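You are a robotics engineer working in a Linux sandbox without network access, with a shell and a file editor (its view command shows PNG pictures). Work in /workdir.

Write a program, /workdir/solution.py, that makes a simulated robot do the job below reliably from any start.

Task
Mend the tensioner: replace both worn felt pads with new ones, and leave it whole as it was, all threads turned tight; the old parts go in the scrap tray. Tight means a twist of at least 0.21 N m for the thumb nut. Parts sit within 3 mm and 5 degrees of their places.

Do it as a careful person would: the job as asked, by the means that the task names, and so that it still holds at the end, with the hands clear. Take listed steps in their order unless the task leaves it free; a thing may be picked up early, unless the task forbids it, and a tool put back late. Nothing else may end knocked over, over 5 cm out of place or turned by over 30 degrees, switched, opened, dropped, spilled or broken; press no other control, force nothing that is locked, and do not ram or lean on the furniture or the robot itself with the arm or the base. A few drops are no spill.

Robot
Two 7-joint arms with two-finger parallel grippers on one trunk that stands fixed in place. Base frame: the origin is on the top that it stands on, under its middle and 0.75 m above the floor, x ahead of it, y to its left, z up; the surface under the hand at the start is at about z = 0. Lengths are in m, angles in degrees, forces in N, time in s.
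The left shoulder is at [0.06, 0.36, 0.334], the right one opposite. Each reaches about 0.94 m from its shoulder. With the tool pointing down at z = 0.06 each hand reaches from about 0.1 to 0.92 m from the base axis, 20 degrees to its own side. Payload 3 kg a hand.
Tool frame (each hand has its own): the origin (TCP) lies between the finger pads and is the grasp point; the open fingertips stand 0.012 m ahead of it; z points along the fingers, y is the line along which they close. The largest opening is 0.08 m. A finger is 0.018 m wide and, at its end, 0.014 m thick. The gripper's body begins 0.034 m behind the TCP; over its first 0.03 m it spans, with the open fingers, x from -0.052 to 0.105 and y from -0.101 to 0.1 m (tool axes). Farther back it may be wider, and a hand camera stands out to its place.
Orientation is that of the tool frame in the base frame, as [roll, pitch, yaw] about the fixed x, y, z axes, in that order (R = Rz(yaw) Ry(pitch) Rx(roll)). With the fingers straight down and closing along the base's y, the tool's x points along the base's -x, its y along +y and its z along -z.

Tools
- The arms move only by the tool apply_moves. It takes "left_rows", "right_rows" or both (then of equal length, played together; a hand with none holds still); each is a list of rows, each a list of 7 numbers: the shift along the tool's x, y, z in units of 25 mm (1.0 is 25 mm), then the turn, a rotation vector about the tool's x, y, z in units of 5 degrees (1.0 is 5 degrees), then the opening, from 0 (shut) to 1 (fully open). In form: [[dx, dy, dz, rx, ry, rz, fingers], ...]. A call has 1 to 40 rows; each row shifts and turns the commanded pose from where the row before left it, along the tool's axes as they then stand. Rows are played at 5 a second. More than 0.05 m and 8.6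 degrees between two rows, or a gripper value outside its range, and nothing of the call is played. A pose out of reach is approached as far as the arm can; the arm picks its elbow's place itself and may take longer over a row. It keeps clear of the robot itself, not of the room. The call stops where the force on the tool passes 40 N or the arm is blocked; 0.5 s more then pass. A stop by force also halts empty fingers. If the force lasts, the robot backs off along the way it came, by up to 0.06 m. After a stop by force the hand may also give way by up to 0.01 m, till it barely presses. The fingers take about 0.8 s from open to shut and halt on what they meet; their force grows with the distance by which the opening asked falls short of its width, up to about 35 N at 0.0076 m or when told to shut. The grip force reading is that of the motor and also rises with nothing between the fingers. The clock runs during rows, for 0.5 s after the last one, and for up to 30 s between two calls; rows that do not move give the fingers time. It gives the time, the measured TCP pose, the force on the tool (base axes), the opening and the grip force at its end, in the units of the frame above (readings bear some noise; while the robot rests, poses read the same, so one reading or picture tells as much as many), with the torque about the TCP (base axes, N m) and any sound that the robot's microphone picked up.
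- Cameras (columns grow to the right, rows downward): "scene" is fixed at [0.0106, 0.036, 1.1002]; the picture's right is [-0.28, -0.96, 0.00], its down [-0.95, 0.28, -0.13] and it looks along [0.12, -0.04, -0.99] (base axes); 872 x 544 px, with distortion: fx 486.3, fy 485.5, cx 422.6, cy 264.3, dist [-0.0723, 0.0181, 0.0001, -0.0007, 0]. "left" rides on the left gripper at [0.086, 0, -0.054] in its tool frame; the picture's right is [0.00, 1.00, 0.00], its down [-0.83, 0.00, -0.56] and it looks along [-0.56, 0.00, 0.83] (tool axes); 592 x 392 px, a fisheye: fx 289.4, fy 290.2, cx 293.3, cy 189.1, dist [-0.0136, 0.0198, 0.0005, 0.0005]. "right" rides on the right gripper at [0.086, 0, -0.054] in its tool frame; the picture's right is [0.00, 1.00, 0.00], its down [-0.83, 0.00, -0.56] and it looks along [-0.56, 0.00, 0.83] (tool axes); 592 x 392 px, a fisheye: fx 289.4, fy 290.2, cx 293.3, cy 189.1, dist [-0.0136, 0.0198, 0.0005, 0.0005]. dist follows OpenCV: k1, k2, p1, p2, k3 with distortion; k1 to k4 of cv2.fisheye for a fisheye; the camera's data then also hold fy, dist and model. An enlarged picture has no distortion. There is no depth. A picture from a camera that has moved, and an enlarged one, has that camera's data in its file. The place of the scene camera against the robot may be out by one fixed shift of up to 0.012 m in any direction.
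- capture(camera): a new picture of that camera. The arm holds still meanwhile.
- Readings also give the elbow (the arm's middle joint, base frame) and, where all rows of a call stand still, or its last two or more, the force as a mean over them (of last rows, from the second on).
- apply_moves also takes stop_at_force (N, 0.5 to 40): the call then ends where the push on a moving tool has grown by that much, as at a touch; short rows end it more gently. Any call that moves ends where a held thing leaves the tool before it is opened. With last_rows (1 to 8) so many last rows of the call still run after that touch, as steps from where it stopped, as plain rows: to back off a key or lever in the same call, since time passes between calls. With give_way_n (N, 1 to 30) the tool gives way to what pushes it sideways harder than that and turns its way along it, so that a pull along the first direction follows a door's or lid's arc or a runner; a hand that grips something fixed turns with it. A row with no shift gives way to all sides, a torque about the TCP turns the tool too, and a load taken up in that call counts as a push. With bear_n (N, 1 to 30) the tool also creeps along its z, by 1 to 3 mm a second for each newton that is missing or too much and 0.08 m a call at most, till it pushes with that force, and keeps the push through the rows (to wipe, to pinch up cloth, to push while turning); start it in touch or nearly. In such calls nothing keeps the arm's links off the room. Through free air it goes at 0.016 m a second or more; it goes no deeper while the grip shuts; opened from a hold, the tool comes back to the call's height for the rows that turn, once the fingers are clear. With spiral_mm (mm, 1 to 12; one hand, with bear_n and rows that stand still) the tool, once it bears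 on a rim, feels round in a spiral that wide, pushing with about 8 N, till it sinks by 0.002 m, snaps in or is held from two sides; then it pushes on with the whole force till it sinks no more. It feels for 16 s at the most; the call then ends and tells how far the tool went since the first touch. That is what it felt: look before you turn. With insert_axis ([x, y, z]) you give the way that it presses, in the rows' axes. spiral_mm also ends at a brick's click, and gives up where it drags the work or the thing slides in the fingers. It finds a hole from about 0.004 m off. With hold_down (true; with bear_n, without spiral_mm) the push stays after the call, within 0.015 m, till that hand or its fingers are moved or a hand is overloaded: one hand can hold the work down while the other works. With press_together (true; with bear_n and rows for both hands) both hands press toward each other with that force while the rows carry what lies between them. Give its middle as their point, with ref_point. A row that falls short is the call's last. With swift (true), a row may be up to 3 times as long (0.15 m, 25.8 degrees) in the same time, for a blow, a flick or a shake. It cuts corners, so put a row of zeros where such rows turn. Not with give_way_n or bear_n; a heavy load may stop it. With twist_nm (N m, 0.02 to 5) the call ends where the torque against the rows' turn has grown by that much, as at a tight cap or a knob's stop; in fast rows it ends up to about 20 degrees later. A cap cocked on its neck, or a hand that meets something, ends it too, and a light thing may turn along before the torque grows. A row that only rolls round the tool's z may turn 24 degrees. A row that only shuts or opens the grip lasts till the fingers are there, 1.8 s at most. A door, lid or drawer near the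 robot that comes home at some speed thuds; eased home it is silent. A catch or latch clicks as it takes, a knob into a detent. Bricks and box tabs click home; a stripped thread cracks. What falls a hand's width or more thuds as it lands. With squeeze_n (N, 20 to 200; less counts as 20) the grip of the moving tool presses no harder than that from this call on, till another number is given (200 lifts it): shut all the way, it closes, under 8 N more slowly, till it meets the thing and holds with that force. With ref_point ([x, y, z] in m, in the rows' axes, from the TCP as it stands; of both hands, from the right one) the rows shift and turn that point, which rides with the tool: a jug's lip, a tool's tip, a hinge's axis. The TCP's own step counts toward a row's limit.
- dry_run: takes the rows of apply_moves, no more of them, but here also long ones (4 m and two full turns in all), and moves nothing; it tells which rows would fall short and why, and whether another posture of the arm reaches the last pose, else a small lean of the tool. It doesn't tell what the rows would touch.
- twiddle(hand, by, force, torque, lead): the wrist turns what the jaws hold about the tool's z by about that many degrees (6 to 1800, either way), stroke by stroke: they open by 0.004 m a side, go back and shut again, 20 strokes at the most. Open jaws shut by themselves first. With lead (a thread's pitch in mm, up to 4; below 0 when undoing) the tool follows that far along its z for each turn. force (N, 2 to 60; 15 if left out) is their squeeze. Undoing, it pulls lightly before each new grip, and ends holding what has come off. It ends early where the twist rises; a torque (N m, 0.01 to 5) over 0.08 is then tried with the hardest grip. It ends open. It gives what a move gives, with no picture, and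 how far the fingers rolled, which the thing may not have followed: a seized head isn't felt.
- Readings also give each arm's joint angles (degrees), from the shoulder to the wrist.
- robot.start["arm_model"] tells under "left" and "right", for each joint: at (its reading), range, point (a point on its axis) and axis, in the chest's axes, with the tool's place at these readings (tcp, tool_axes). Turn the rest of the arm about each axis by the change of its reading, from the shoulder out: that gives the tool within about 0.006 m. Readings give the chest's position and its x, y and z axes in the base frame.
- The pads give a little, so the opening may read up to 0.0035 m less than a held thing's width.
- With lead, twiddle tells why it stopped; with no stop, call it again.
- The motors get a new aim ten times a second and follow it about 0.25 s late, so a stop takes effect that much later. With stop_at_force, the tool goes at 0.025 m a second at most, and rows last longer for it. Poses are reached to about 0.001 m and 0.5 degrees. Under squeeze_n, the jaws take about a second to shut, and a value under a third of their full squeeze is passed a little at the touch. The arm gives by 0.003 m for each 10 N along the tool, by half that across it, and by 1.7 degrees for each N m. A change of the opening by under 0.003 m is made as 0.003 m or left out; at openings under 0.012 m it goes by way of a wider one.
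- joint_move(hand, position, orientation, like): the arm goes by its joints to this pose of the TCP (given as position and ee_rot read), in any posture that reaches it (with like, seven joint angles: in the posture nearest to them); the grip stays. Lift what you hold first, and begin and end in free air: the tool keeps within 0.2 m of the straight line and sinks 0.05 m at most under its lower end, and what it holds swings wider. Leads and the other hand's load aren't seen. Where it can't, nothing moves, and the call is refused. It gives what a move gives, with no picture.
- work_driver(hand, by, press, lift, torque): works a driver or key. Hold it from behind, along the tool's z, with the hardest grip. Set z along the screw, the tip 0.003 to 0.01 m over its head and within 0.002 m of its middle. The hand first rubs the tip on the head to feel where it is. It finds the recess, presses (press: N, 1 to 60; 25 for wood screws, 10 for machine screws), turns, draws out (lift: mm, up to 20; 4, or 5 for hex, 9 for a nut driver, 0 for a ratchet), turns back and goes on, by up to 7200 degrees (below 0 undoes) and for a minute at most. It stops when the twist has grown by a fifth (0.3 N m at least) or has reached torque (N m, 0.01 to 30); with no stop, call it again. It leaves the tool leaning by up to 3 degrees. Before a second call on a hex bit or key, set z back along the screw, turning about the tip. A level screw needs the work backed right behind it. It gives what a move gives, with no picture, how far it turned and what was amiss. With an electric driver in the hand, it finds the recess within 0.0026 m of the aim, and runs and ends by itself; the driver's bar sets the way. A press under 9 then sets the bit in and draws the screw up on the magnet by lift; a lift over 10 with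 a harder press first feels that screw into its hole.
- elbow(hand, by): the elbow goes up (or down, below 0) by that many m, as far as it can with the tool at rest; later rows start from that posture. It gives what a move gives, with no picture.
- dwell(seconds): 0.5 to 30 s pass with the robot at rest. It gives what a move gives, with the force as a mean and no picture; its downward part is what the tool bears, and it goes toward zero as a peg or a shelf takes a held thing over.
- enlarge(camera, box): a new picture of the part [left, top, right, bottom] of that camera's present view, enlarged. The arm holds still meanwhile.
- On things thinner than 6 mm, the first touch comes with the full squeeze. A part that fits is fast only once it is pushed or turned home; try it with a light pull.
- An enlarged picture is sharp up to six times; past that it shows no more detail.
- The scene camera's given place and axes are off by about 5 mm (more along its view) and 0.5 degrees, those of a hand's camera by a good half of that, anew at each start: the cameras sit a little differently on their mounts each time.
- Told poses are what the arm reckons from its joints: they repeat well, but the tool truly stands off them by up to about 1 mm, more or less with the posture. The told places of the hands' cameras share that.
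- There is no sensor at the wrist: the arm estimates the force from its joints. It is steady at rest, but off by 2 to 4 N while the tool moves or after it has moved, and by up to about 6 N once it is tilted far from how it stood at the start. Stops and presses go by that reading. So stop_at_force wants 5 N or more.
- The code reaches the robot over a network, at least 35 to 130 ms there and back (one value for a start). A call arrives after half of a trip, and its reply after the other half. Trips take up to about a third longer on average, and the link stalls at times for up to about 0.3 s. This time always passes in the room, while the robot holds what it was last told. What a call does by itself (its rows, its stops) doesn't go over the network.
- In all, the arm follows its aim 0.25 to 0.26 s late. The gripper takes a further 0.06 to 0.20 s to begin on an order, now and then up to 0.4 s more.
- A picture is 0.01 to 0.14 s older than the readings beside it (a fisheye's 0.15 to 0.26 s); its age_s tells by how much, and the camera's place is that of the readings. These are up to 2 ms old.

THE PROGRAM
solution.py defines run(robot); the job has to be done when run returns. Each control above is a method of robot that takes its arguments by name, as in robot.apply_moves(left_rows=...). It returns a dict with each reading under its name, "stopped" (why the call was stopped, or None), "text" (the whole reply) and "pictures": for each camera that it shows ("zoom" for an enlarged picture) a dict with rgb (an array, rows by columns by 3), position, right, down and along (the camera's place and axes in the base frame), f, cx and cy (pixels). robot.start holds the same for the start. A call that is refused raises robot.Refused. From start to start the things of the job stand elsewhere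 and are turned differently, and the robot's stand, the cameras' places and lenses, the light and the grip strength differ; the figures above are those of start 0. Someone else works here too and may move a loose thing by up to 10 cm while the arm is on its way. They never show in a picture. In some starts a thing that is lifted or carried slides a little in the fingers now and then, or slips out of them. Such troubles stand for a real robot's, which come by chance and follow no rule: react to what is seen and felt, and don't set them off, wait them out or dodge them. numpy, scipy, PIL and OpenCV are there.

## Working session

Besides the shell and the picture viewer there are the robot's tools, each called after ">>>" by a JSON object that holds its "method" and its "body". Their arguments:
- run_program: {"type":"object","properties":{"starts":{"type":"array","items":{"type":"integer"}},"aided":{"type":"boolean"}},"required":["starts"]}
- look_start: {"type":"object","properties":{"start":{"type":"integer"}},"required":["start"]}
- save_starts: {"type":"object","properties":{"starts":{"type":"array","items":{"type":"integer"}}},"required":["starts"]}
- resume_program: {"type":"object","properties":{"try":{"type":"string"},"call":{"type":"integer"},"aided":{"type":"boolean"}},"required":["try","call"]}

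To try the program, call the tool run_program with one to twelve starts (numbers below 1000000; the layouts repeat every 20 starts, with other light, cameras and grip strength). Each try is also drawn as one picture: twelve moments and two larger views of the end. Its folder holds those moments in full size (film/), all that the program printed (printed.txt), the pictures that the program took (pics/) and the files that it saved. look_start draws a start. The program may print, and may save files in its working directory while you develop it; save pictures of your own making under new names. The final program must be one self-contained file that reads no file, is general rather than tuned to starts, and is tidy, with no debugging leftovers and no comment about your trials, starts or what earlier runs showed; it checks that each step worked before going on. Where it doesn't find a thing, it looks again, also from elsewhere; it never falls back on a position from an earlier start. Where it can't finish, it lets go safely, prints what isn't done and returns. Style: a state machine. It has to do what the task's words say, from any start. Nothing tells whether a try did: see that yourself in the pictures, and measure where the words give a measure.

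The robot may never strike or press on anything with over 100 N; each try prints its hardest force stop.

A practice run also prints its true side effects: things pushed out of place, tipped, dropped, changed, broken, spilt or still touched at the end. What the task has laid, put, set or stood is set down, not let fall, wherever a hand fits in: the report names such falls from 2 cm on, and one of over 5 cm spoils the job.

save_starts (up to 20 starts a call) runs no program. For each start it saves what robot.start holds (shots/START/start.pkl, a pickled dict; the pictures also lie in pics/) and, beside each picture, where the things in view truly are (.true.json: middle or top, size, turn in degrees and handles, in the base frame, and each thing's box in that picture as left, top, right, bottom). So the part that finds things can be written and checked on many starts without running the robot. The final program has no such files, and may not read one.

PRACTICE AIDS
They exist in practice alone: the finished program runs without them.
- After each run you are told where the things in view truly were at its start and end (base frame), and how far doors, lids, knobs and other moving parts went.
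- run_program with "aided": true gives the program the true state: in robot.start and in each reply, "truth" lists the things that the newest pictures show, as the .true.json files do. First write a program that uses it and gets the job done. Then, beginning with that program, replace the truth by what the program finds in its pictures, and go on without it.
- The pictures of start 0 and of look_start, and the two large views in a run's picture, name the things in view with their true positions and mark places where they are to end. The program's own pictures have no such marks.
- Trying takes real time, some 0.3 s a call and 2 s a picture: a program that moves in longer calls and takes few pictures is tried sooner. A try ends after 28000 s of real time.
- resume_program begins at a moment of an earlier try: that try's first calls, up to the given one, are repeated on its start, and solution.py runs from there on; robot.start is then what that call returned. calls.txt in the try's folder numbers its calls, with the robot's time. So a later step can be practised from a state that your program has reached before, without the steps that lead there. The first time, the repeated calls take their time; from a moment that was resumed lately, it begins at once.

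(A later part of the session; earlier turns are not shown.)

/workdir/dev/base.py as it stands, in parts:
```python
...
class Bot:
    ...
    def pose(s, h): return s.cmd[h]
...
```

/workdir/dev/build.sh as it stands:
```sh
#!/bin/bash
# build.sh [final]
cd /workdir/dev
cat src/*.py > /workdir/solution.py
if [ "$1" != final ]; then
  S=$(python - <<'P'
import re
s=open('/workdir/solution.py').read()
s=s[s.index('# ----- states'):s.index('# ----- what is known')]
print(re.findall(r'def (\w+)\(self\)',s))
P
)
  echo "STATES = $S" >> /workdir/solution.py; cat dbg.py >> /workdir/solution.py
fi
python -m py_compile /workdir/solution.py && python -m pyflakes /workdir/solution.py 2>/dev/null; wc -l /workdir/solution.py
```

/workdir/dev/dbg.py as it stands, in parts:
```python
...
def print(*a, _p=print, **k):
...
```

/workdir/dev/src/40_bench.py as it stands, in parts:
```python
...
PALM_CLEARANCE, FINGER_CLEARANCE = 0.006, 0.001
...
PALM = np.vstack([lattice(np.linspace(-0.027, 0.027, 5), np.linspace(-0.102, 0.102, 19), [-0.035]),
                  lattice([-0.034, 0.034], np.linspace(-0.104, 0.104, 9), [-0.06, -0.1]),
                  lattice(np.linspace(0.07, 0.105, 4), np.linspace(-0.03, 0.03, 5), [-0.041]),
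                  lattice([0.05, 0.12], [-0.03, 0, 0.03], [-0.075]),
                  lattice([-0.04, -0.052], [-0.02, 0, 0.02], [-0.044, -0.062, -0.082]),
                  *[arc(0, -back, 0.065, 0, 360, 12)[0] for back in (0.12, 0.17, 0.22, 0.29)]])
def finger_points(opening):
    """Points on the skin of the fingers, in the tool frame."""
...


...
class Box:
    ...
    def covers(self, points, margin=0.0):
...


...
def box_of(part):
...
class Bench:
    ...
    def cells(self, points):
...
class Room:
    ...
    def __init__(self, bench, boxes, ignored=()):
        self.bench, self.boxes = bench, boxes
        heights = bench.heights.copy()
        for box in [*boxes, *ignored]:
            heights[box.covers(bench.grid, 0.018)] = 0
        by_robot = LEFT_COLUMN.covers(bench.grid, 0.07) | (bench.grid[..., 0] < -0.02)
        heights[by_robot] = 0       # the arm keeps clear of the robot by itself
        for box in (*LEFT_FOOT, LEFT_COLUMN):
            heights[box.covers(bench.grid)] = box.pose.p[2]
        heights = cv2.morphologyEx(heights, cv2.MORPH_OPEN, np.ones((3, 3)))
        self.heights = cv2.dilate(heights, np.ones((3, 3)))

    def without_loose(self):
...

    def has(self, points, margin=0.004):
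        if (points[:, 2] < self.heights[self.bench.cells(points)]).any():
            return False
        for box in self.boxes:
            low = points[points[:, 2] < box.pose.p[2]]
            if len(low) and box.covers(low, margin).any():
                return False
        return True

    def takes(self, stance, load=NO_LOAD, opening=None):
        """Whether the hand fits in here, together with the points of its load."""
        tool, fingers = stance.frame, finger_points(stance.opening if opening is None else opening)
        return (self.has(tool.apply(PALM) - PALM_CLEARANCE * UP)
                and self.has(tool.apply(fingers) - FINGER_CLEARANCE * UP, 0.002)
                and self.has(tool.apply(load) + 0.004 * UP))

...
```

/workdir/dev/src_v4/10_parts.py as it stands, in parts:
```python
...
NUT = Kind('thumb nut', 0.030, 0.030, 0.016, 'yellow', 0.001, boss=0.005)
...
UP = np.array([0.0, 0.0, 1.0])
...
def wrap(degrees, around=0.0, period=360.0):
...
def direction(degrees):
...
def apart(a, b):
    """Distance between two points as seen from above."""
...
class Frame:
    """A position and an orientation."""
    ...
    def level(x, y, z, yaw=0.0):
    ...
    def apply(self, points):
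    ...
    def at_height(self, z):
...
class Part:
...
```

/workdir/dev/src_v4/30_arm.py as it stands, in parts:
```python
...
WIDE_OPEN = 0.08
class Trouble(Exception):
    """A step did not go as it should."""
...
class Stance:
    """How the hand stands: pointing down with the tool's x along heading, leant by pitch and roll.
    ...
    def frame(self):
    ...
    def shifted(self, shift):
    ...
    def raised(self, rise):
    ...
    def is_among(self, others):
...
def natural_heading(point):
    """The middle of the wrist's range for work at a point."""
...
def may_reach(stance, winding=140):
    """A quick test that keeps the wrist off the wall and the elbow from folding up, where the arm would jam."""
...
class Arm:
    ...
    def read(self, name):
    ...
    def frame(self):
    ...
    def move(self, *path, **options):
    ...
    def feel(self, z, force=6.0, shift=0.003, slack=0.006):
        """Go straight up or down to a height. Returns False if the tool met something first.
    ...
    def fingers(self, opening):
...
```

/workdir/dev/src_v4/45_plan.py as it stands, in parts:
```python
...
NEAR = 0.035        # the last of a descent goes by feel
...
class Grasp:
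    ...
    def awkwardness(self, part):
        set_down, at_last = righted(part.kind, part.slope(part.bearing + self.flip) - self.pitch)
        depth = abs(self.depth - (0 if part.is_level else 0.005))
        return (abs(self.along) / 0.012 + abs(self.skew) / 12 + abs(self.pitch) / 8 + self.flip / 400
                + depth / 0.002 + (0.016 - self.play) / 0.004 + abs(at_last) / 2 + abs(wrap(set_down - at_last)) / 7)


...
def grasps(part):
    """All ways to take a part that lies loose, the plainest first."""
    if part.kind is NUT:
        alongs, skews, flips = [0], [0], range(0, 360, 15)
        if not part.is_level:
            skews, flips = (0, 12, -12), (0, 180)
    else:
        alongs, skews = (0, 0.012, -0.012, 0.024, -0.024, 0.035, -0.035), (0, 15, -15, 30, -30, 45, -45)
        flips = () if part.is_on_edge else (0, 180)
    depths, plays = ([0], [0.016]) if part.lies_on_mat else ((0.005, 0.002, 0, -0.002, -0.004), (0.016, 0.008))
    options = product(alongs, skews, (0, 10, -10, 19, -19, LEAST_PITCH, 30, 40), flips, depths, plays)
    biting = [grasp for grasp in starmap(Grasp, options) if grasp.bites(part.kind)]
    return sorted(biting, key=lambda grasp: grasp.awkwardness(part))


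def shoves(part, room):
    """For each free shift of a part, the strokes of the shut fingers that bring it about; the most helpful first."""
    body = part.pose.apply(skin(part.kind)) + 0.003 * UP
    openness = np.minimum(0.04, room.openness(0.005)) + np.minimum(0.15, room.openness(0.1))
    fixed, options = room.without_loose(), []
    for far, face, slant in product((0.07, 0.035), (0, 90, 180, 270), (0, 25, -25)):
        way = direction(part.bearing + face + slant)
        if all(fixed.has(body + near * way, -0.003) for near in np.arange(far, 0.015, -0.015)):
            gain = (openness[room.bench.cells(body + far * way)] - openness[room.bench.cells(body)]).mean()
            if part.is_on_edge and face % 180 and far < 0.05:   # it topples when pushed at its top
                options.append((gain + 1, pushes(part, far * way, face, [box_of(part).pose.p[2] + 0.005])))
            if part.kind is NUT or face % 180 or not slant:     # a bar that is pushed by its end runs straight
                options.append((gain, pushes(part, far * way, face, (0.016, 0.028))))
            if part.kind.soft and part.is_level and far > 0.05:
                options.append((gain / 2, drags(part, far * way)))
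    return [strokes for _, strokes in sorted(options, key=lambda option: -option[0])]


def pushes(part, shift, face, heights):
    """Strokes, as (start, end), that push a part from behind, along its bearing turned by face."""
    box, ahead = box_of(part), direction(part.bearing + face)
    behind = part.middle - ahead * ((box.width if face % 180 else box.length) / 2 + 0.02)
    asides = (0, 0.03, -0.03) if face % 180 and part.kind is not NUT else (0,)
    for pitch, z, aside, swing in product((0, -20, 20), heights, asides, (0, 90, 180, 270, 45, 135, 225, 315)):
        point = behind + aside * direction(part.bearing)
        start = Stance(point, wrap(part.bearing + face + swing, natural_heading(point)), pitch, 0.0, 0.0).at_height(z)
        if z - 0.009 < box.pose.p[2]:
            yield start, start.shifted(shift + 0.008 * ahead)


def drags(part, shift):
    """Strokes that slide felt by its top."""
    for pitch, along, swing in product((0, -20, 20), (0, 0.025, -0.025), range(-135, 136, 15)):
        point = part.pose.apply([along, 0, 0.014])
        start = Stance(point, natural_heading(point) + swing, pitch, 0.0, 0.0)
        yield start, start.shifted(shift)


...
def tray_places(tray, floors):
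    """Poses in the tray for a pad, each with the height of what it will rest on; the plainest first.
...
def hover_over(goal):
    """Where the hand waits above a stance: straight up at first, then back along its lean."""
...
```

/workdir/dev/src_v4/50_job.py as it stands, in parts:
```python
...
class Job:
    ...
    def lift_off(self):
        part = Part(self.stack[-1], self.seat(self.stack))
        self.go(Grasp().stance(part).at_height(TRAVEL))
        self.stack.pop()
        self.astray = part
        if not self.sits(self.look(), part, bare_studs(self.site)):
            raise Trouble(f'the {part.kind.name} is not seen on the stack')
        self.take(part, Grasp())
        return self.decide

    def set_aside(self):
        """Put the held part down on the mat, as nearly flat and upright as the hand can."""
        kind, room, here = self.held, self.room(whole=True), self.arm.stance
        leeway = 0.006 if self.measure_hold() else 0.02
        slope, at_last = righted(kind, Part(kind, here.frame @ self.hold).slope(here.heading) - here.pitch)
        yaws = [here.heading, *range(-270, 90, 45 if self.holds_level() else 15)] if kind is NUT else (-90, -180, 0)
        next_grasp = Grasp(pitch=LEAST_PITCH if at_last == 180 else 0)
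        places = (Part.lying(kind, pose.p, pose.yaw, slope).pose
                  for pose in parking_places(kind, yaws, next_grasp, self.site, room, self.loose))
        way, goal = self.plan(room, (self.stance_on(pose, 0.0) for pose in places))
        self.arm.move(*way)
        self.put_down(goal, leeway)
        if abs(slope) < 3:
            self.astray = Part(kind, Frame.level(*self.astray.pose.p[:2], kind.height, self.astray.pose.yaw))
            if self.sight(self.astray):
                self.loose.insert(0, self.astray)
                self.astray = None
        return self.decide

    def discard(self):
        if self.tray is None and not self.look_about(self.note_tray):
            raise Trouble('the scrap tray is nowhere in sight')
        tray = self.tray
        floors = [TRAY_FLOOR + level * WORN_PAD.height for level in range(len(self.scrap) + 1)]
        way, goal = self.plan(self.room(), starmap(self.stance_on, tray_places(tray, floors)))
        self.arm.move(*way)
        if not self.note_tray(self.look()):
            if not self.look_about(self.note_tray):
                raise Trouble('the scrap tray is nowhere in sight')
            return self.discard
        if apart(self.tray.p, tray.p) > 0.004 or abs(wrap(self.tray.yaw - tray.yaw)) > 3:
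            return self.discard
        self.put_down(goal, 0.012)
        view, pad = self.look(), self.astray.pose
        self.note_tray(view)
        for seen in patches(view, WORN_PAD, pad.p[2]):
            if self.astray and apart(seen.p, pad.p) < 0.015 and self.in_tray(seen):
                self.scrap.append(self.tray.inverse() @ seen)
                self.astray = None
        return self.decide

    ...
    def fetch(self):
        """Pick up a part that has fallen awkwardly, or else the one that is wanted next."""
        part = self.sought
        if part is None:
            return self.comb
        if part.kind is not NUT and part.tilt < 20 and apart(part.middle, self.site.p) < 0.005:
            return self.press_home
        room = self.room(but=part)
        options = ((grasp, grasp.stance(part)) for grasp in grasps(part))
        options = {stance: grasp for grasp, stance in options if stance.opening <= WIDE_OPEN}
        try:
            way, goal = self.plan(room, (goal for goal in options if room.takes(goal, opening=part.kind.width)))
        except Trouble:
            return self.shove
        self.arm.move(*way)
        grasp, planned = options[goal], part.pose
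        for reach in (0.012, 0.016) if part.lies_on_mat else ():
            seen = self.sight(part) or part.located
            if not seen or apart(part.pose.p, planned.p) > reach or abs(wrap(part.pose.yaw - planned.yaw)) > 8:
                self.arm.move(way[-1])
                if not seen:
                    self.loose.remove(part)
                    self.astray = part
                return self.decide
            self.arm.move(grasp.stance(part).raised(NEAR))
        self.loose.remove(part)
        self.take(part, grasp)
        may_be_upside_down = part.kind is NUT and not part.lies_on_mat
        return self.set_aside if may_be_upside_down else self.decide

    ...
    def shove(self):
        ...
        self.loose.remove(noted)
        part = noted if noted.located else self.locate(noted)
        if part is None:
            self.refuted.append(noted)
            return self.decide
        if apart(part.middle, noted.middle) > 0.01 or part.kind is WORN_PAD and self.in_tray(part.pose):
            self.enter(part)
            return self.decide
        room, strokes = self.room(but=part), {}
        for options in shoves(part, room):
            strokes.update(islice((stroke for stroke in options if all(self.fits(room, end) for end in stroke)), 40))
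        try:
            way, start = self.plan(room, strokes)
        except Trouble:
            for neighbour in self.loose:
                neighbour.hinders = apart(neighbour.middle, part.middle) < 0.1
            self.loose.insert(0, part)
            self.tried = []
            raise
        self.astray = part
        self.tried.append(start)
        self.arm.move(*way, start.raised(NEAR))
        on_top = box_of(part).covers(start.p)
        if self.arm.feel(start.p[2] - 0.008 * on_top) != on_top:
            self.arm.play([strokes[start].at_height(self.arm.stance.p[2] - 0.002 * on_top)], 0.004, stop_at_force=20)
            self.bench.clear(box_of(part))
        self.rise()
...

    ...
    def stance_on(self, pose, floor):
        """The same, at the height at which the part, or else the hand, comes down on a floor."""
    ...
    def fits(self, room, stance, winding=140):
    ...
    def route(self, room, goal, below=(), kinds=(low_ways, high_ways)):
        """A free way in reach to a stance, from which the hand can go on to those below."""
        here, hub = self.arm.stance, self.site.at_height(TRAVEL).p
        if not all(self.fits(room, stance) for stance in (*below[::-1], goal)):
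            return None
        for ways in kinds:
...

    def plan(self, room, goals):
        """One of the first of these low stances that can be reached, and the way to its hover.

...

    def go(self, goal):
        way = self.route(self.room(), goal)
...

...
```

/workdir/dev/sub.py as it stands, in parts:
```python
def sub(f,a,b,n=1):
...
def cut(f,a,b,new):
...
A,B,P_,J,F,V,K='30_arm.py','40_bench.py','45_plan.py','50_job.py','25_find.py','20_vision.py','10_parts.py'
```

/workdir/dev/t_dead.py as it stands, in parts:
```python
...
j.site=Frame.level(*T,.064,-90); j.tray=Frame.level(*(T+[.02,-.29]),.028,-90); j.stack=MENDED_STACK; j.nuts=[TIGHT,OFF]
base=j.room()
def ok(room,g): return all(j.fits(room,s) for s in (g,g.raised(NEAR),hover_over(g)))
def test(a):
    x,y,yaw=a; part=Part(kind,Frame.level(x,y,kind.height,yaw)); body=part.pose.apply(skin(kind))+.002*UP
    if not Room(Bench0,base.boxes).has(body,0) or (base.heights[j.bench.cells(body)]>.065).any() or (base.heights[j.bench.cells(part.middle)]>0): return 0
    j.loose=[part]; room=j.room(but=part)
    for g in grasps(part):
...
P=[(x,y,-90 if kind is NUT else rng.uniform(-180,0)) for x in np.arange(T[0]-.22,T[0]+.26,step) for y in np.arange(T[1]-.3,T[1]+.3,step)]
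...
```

View /tmp/a.png

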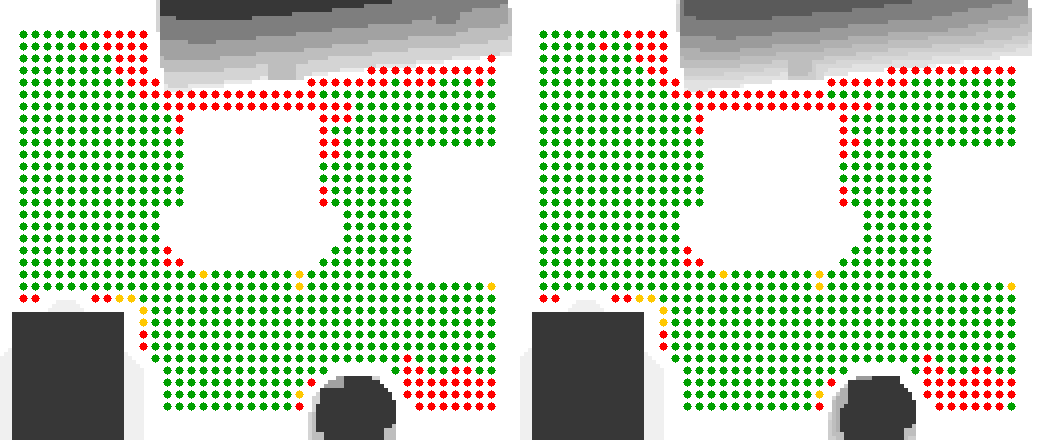

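```bash
cd /workdir/dev/src; python - <<'E'
exec(open('../sub.py').read())
sub(B,'''    def has(self, points, margin=0.004):''','''    def snug(self):
        """The same without the safety margin round things that are known only from the pictures."""
        room = copy(self)
        room.heights = cv2.erode(self.heights, np.ones((5, 5)))
        return room

    def has(self, points, margin=0.004):''')
E
cd ..; sed -i "s/    j.loose=\[part\]; room=j.room(but=part)/    j.loose=[part]; room=j.room(but=part); room=room.snug() if os.environ.get('SNUG') else room/" t_dead.py
SNUG=1 timeout 550 python t_dead.py 044_start604 .237 .13 'thumb nut' /tmp/a1.png
cd src; python - <<'E'
exec(open('../sub.py').read())
cut(P_,'def pushes(','def drags(','''def pushes(part, shift, face, heights):
    """Strokes, as (start, end), that push a part from behind, along its bearing turned by face.

    It is pushed with the fingers shut, or else with one of the open fingers.
    """
    box, ahead = box_of(part), direction(part.bearing + face)
    behind = part.middle - ahead * ((box.width if face % 180 else box.length) / 2 + 0.02)
    asides = (0, 0.03, -0.03) if face % 180 and part.kind is not NUT else (0,)
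    swings = (0, 90, 180, 270, 45, 135, 225, 315)
    for finger, pitch, z, aside, swing in product((0, 1, -1), (0, -20, 20, -10), heights, asides, swings):
        heading = wrap(part.bearing + face + swing, natural_heading(behind))
        point = behind + aside * direction(part.bearing) + finger * 0.047 * direction(heading + 90)
        start = Stance(point, heading, pitch, 0.0, abs(finger) * WIDE_OPEN).at_height(z)
        tips = start.frame.apply(finger_points(start.opening))
        if z - 0.009 < box.pose.p[2] and not box.covers(tips[tips[:, 2] < box.pose.p[2]]).any():
            yield start, start.shifted(shift + 0.008 * ahead)


''')
E
cd ..; SNUG=1 timeout 550 python t_dead.py 044_start604 .237 .13 'thumb nut' /tmp/a2.png; python -c "
import cv2,numpy as np
cv2.imwrite('/tmp/a.png',np.hstack([cv2.imread(f'/tmp/a{i}.png')[40:480,40:560] for i in (1,2)]))"; cat sub.py
```

```text
[483 738   1  58] 15.654521942138672
[483 738  23  36] 23.32582664489746
def sub(f,a,b,n=1):
    f='/workdir/dev/src/'+f; s=open(f).read(); assert s.count(a)>=1,(f,a); assert n!=1 or s.count(a)==1,(f,a,s.count(a)); open(f,'w').write(s.replace(a,b))
def cut(f,a,b,new):
    f='/workdir/dev/src/'+f; s=open(f).read(); i=s.index(a); j=s.index(b,i) if b else len(s); open(f,'w').write(s[:i]+new+s[j:])
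A,B,P_,J,F,V,K='30_arm.py','40_bench.py','45_plan.py','50_job.py','25_find.py','20_vision.py','10_parts.py'
```

View /tmp/a.png

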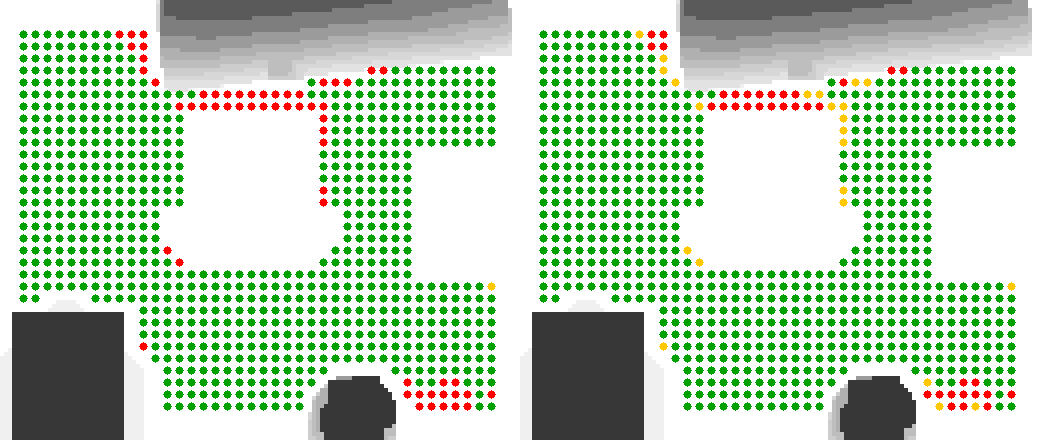

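```bash
cd /workdir/dev; python - <<'E'
import sys; sys.argv=['x','044_start604','.237','.13','thumb nut','/tmp/x.png']
exec(open('t_dead.py').read().split('Bench0=')[0])
part=Part(NUT,Frame.level(.402,.13,.016,-90)); j.loose=[part]; room=j.room(but=part).snug()
print([(round(x*1000),round(float(room.heights[j.bench.cells(np.array([x,.13,0]))])*1000)) for x in np.arange(.39,.55,.01)])
for h in (-180,-186,0,-6):
  for pitch in (-10,0,10,20):
   for z in (.017,.026):
    s=Stance(np.array([.402,.13,z]),h,pitch,0,0); P=s.frame.apply(PALM)-PALM_CLEARANCE*UP
    bad=[tuple((PALM[i]*1000).round().astype(int).tolist()) for i in range(len(P)) if not room.has(P[i:i+1])]
    print(h,pitch,z,may_reach(s),len(bad),bad[:3],bad[-1:])
E
```

```text
[(390, 0), (400, 0), (410, 0), (420, 0), (430, 0), (440, 55), (450, 70), (460, 90), (470, 110), (480, 140), (490, 140), (500, 180), (510, 180), (520, 230), (530, 230), (540, 280), (550, 280)]
-180 -10 0.017 True 16 [(70, -30, -41), (70, -15, -41), (70, 0, -41)] [(-52, 20, -44)]
-180 -10 0.026 True 15 [(70, -30, -41), (70, -15, -41), (70, 0, -41)] [(93, 30, -41)]
-180 0 0.017 True 24 [(70, -30, -41), (70, -15, -41), (70, 0, -41)] [(-52, 20, -62)]
-180 0 0.026 True 5 [(70, 0, -41), (-52, -20, -44), (-52, 0, -44)] [(-52, 20, -62)]
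-180 10 0.017 True 30 [(-27, -57, -35), (-27, -45, -35), (-27, 45, -35)] [(-63, -17, -170)]
-180 10 0.026 True 21 [(-27, -57, -35), (-27, -45, -35), (-27, 45, -35)] [(-63, -17, -170)]
-180 20 0.017 True 66 [(-27, -79, -35), (-27, -68, -35), (-27, -57, -35)] [(-46, -46, -290)]
-180 20 0.026 True 58 [(-27, -57, -35), (-27, -45, -35), (-27, -34, -35)] [(-46, -46, -290)]
-186 -10 0.017 True 14 [(27, -34, -35), (27, -23, -35), (70, -30, -41)] [(93, 15, -41)]
-186 -10 0.026 True 14 [(27, -34, -35), (27, -23, -35), (70, -30, -41)] [(93, 15, -41)]
-186 0 0.017 True 24 [(-27, 57, -35), (-27, 68, -35), (-27, 79, -35)] [(-52, 20, -62)]
-186 0 0.026 True 6 [(-27, 91, -35), (70, -15, -41), (-52, -20, -44)] [(-52, 20, -62)]
-186 10 0.017 True 32 [(-27, 34, -35), (-27, 45, -35), (-27, 57, -35)] [(-63, 17, -170)]
-186 10 0.026 True 22 [(-27, 34, -35), (-27, 45, -35), (-27, 57, -35)] [(-63, 17, -170)]
-186 20 0.017 True 61 [(-27, -45, -35), (-27, -34, -35), (-27, -11, -35)] [(-63, -17, -290)]
-186 20 0.026 True 56 [(-27, -45, -35), (-27, -34, -35), (-27, 11, -35)] [(-63, -17, -290)]
0 -10 0.017 True 40 [(27, -91, -35), (27, -79, -35), (27, -68, -35)] [(63, -17, -170)]
0 -10 0.026 True 37 [(27, -91, -35), (27, -79, -35), (27, -68, -35)] [(63, -17, -170)]
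0 0 0.017 True 29 [(70, -30, -41), (70, -15, -41), (70, 0, -41)] [(-52, 20, -44)]
0 0 0.026 True 23 [(70, -30, -41), (70, -15, -41), (70, 0, -41)] [(120, 30, -75)]
0 10 0.017 True 29 [(70, -30, -41), (70, -15, -41), (70, 0, -41)] [(-52, 20, -44)]
0 10 0.026 True 26 [(70, -30, -41), (70, -15, -41), (70, 0, -41)] [(-52, 20, -44)]
0 20 0.017 True 42 [(-27, -34, -35), (-27, -23, -35), (-27, -11, -35)] [(-52, 20, -62)]
0 20 0.026 True 34 [(-27, -34, -35), (-27, -23, -35), (-27, -11, -35)] [(-52, 20, -44)]
-6 -10 0.017 True 42 [(27, -91, -35), (27, -79, -35), (27, -68, -35)] [(63, -17, -170)]
-6 -10 0.026 True 38 [(27, -91, -35), (27, -79, -35), (27, -68, -35)] [(63, -17, -170)]
-6 0 0.017 True 35 [(27, -91, -35), (27, -79, -35), (27, -68, -35)] [(-52, 20, -44)]
-6 0 0.026 True 24 [(27, -91, -35), (70, -30, -41), (70, -15, -41)] [(120, 30, -75)]
-6 10 0.017 True 31 [(-27, 23, -35), (-27, 34, -35), (70, -30, -41)] [(-52, 20, -44)]
-6 10 0.026 True 28 [(-27, 23, -35), (-27, 34, -35), (70, -30, -41)] [(-52, 20, -44)]
-6 20 0.017 True 42 [(-27, -23, -35), (-27, -11, -35), (-27, 0, -35)] [(-52, 20, -62)]
-6 20 0.026 True 33 [(-27, -23, -35), (-27, -11, -35), (-27, 0, -35)] [(-52, 20, -44)]
```

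```bash
cd /workdir/dev/src; python - <<'E'
exec(open('../sub.py').read())
sub(B,'''        self.bench, self.boxes = bench, boxes
''','''        self.bench, self.boxes, self.clearance = bench, boxes, PALM_CLEARANCE
''')
sub(B,'''        """The same without the safety margin round things that are known only from the pictures."""
        room = copy(self)
        room.heights = cv2.erode(self.heights, np.ones((5, 5)))
''','''        """The same with hardly any safety margin, for where the hand goes by feel."""
        room = copy(self)
        room.heights, room.clearance = cv2.erode(self.heights, np.ones((5, 5))), 0.002
''')
sub(B,"tool.apply(PALM) - PALM_CLEARANCE * UP","tool.apply(PALM) - self.clearance * UP")
sub(P_,'''        if not part.is_level:
            skews, flips = (0, 12, -12), (0, 180)''','''        if 25 < part.tilt < 155:
            skews, flips = (0, 12, -12), (0, 180)''')
sub(P_,'''        return (abs(self.along) / 0.012 + abs(self.skew) / 12 + abs(self.pitch) / 8 + self.flip / 400
''','''        cocked = abs(np.sin(np.radians(self.flip)) * wrap(part.tilt, 0, 180))
        return (abs(self.along) / 0.012 + abs(self.skew) / 12 + abs(self.pitch) / 8 + self.flip / 400 + cocked / 4
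''')
sub(P_,'''    fixed, options = room.without_loose(), []''','''    fixed, options, top = room.without_loose(), [], box_of(part).pose.p[2]''')
sub(P_,"[box_of(part).pose.p[2] + 0.005]","[top + 0.005]")
sub(P_,"pushes(part, far * way, face, (0.016, 0.028))","pushes(part, far * way, face, (0.016, min(0.028, top + 0.008)))")
sub(P_,'''    asides = (0, 0.03, -0.03) if face % 180 and part.kind is not NUT else (0,)''',
'''    asides = (0, 0.008, -0.008) if part.kind is NUT else (0, 0.03, -0.03) if face % 180 else (0,)''')
sub(P_,"aside * direction(part.bearing) + finger","aside * np.cross(UP, ahead) + finger")
sub(P_,"if z - 0.009 < box.pose.p[2] and not box.covers","if not box.covers")
cut(J,'''        try:
            way, goal = self.plan(room, (goal for goal in options''','''        self.arm.move(*way)
        grasp, planned''','''        for tight in (room, room.snug()):
            way, goal = self.plan(room, tight, (goal for goal in options if tight.takes(goal, opening=part.kind.width)))
            if way:
                break
        else:
            return self.shove
''')
sub(J,'''        way, goal = self.plan(room, (self.stance_on(pose, 0.0) for pose in places))
        self.arm.move(*way)
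''','''        goal = self.go_over(room, (self.stance_on(pose, 0.0) for pose in places))
''')
sub(J,'''        way, goal = self.plan(self.room(), starmap(self.stance_on, tray_places(tray, floors)))
        self.arm.move(*way)
''','''        goal = self.go_over(self.room(), starmap(self.stance_on, tray_places(tray, floors)))
''')
cut(J,'''        room, strokes = self.room(but=part), {}''','''        self.astray = part
        self.tried.append(start)''','''        room = self.room(but=part)
        tight, strokes = room.snug(), {}
        for options in shoves(part, tight):
            strokes.update(islice((stroke for stroke in options if all(self.fits(tight, end) for end in stroke)), 40))
        way, start = self.plan(room, tight, strokes)
        if not way:
            for neighbour in self.loose:
                neighbour.hinders = apart(neighbour.middle, part.middle) < 0.1
            self.loose.insert(0, part)
            self.tried = []
            raise Trouble(f'the hand cannot get at the {part.kind.name}')
''')
sub(J,"on_top = box_of(part).covers(start.p)","on_top = box_of(part).covers(start.p) and not start.opening")
sub(J,'''        if not all(self.fits(room, stance) for stance in (*below[::-1], goal)):
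            return None''','''        if not self.fits(room, goal):
            return None''')
cut(J,'    def plan(self','    def go(self','''    def plan(self, room, tight, goals):
        """One of the first of these low stances that fit in the tight room, and the way to its hover; or None twice.

        What slips out on a high way bounces far, so a low way to a worse stance is preferred.
        """
        goals = (goal for goal in goals if self.fits(tight, goal) and self.fits(tight, goal.raised(NEAR))
                 and not goal.is_among(self.arm.balks + self.tried))
        while batch := list(islice(goals, 12 if self.held else 1)):
            for ways, goal in product((low_ways, high_ways), batch):
                if way := self.route(room, hover_over(goal), (goal.raised(NEAR), goal), [ways]):
                    return way, goal
        return None, None

    def go_over(self, room, goals):
        """Carry the held part to over one of these stances. Returns which."""
        way, goal = self.plan(room, room, goals)
        if way is None:
            raise Trouble(f'there is no room to put the {self.held.name} down')
        self.arm.move(*way)
        return goal

''')
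E
cd ..; sed -i "s/def ok(room,g): .*/def ok(room,g): return j.fits(room,g) and j.fits(room,g.raised(NEAR)) and j.fits(R0[0],hover_over(g))/; s/room=j.room(but=part); room=room.snug.*/room=j.room(but=part); R0[0]=room; room=room.snug()/; s/^base=j.room()/base=j.room(); R0=[None]/" t_dead.py
timeout 550 python t_dead.py 044_start604 .237 .13 'thumb nut' /tmp/a1.png; timeout 550 python t_dead.py 044_start604 .237 .13 'wire guard' /tmp/a2.png; python -c "
import cv2,numpy as np
cv2.imwrite('/tmp/a.png',np.hstack([cv2.imread(f'/tmp/a{i}.png')[40:480,40:560] for i in (1,2)]))"
```

```text
[483 735  39  23] 54.44063591957092
[760 468  41  11] 35.153639793395996
```

View /tmp/a.png

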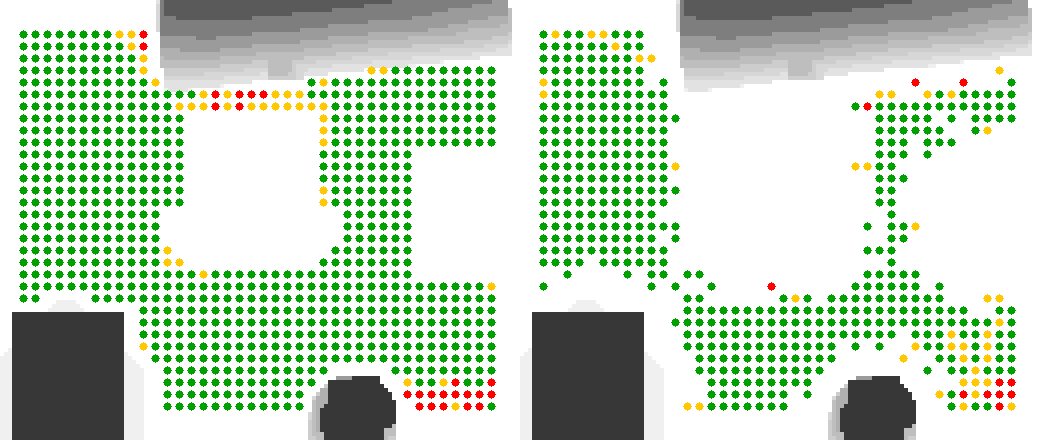

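```bash
cd /workdir/dev; sed -i "s/part=Part(kind,Frame.level(x,y,kind.height,yaw));/part=Part(kind,Frame.level(x,y,kind.height+BASE_TOP*base.boxes[0].covers(np.array([x,y,0]),-.006),yaw));/; s/or (base.heights\[j.bench.cells(part.middle)\]>0)//; s/>.065).any()/>.045).any()/" t_dead.py; timeout 550 python t_dead.py 044_start604 .237 .13 'thumb nut' /tmp/a1.png; timeout 500 python t_dead.py 044_start605 .287 .03 'thumb nut' /tmp/a2.png; python -c "
import cv2,numpy as np
cv2.imwrite('/tmp/a.png',np.hstack([cv2.imread(f'/tmp/a{i}.png')[:480,60:640] for i in (1,2)]))"
```

```text
[469 746  41  24] 59.43796992301941
[455 734  35  56] 92.8337049484253
```

View /tmp/a.png

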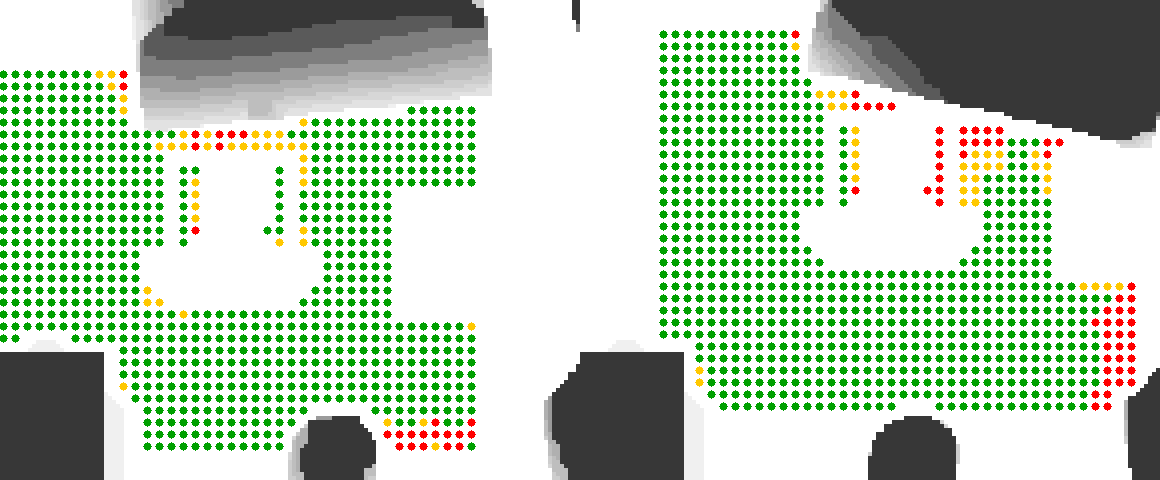

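```bash
cd /workdir/dev; ./build.sh
```

```text
2091 /workdir/solution.py
```

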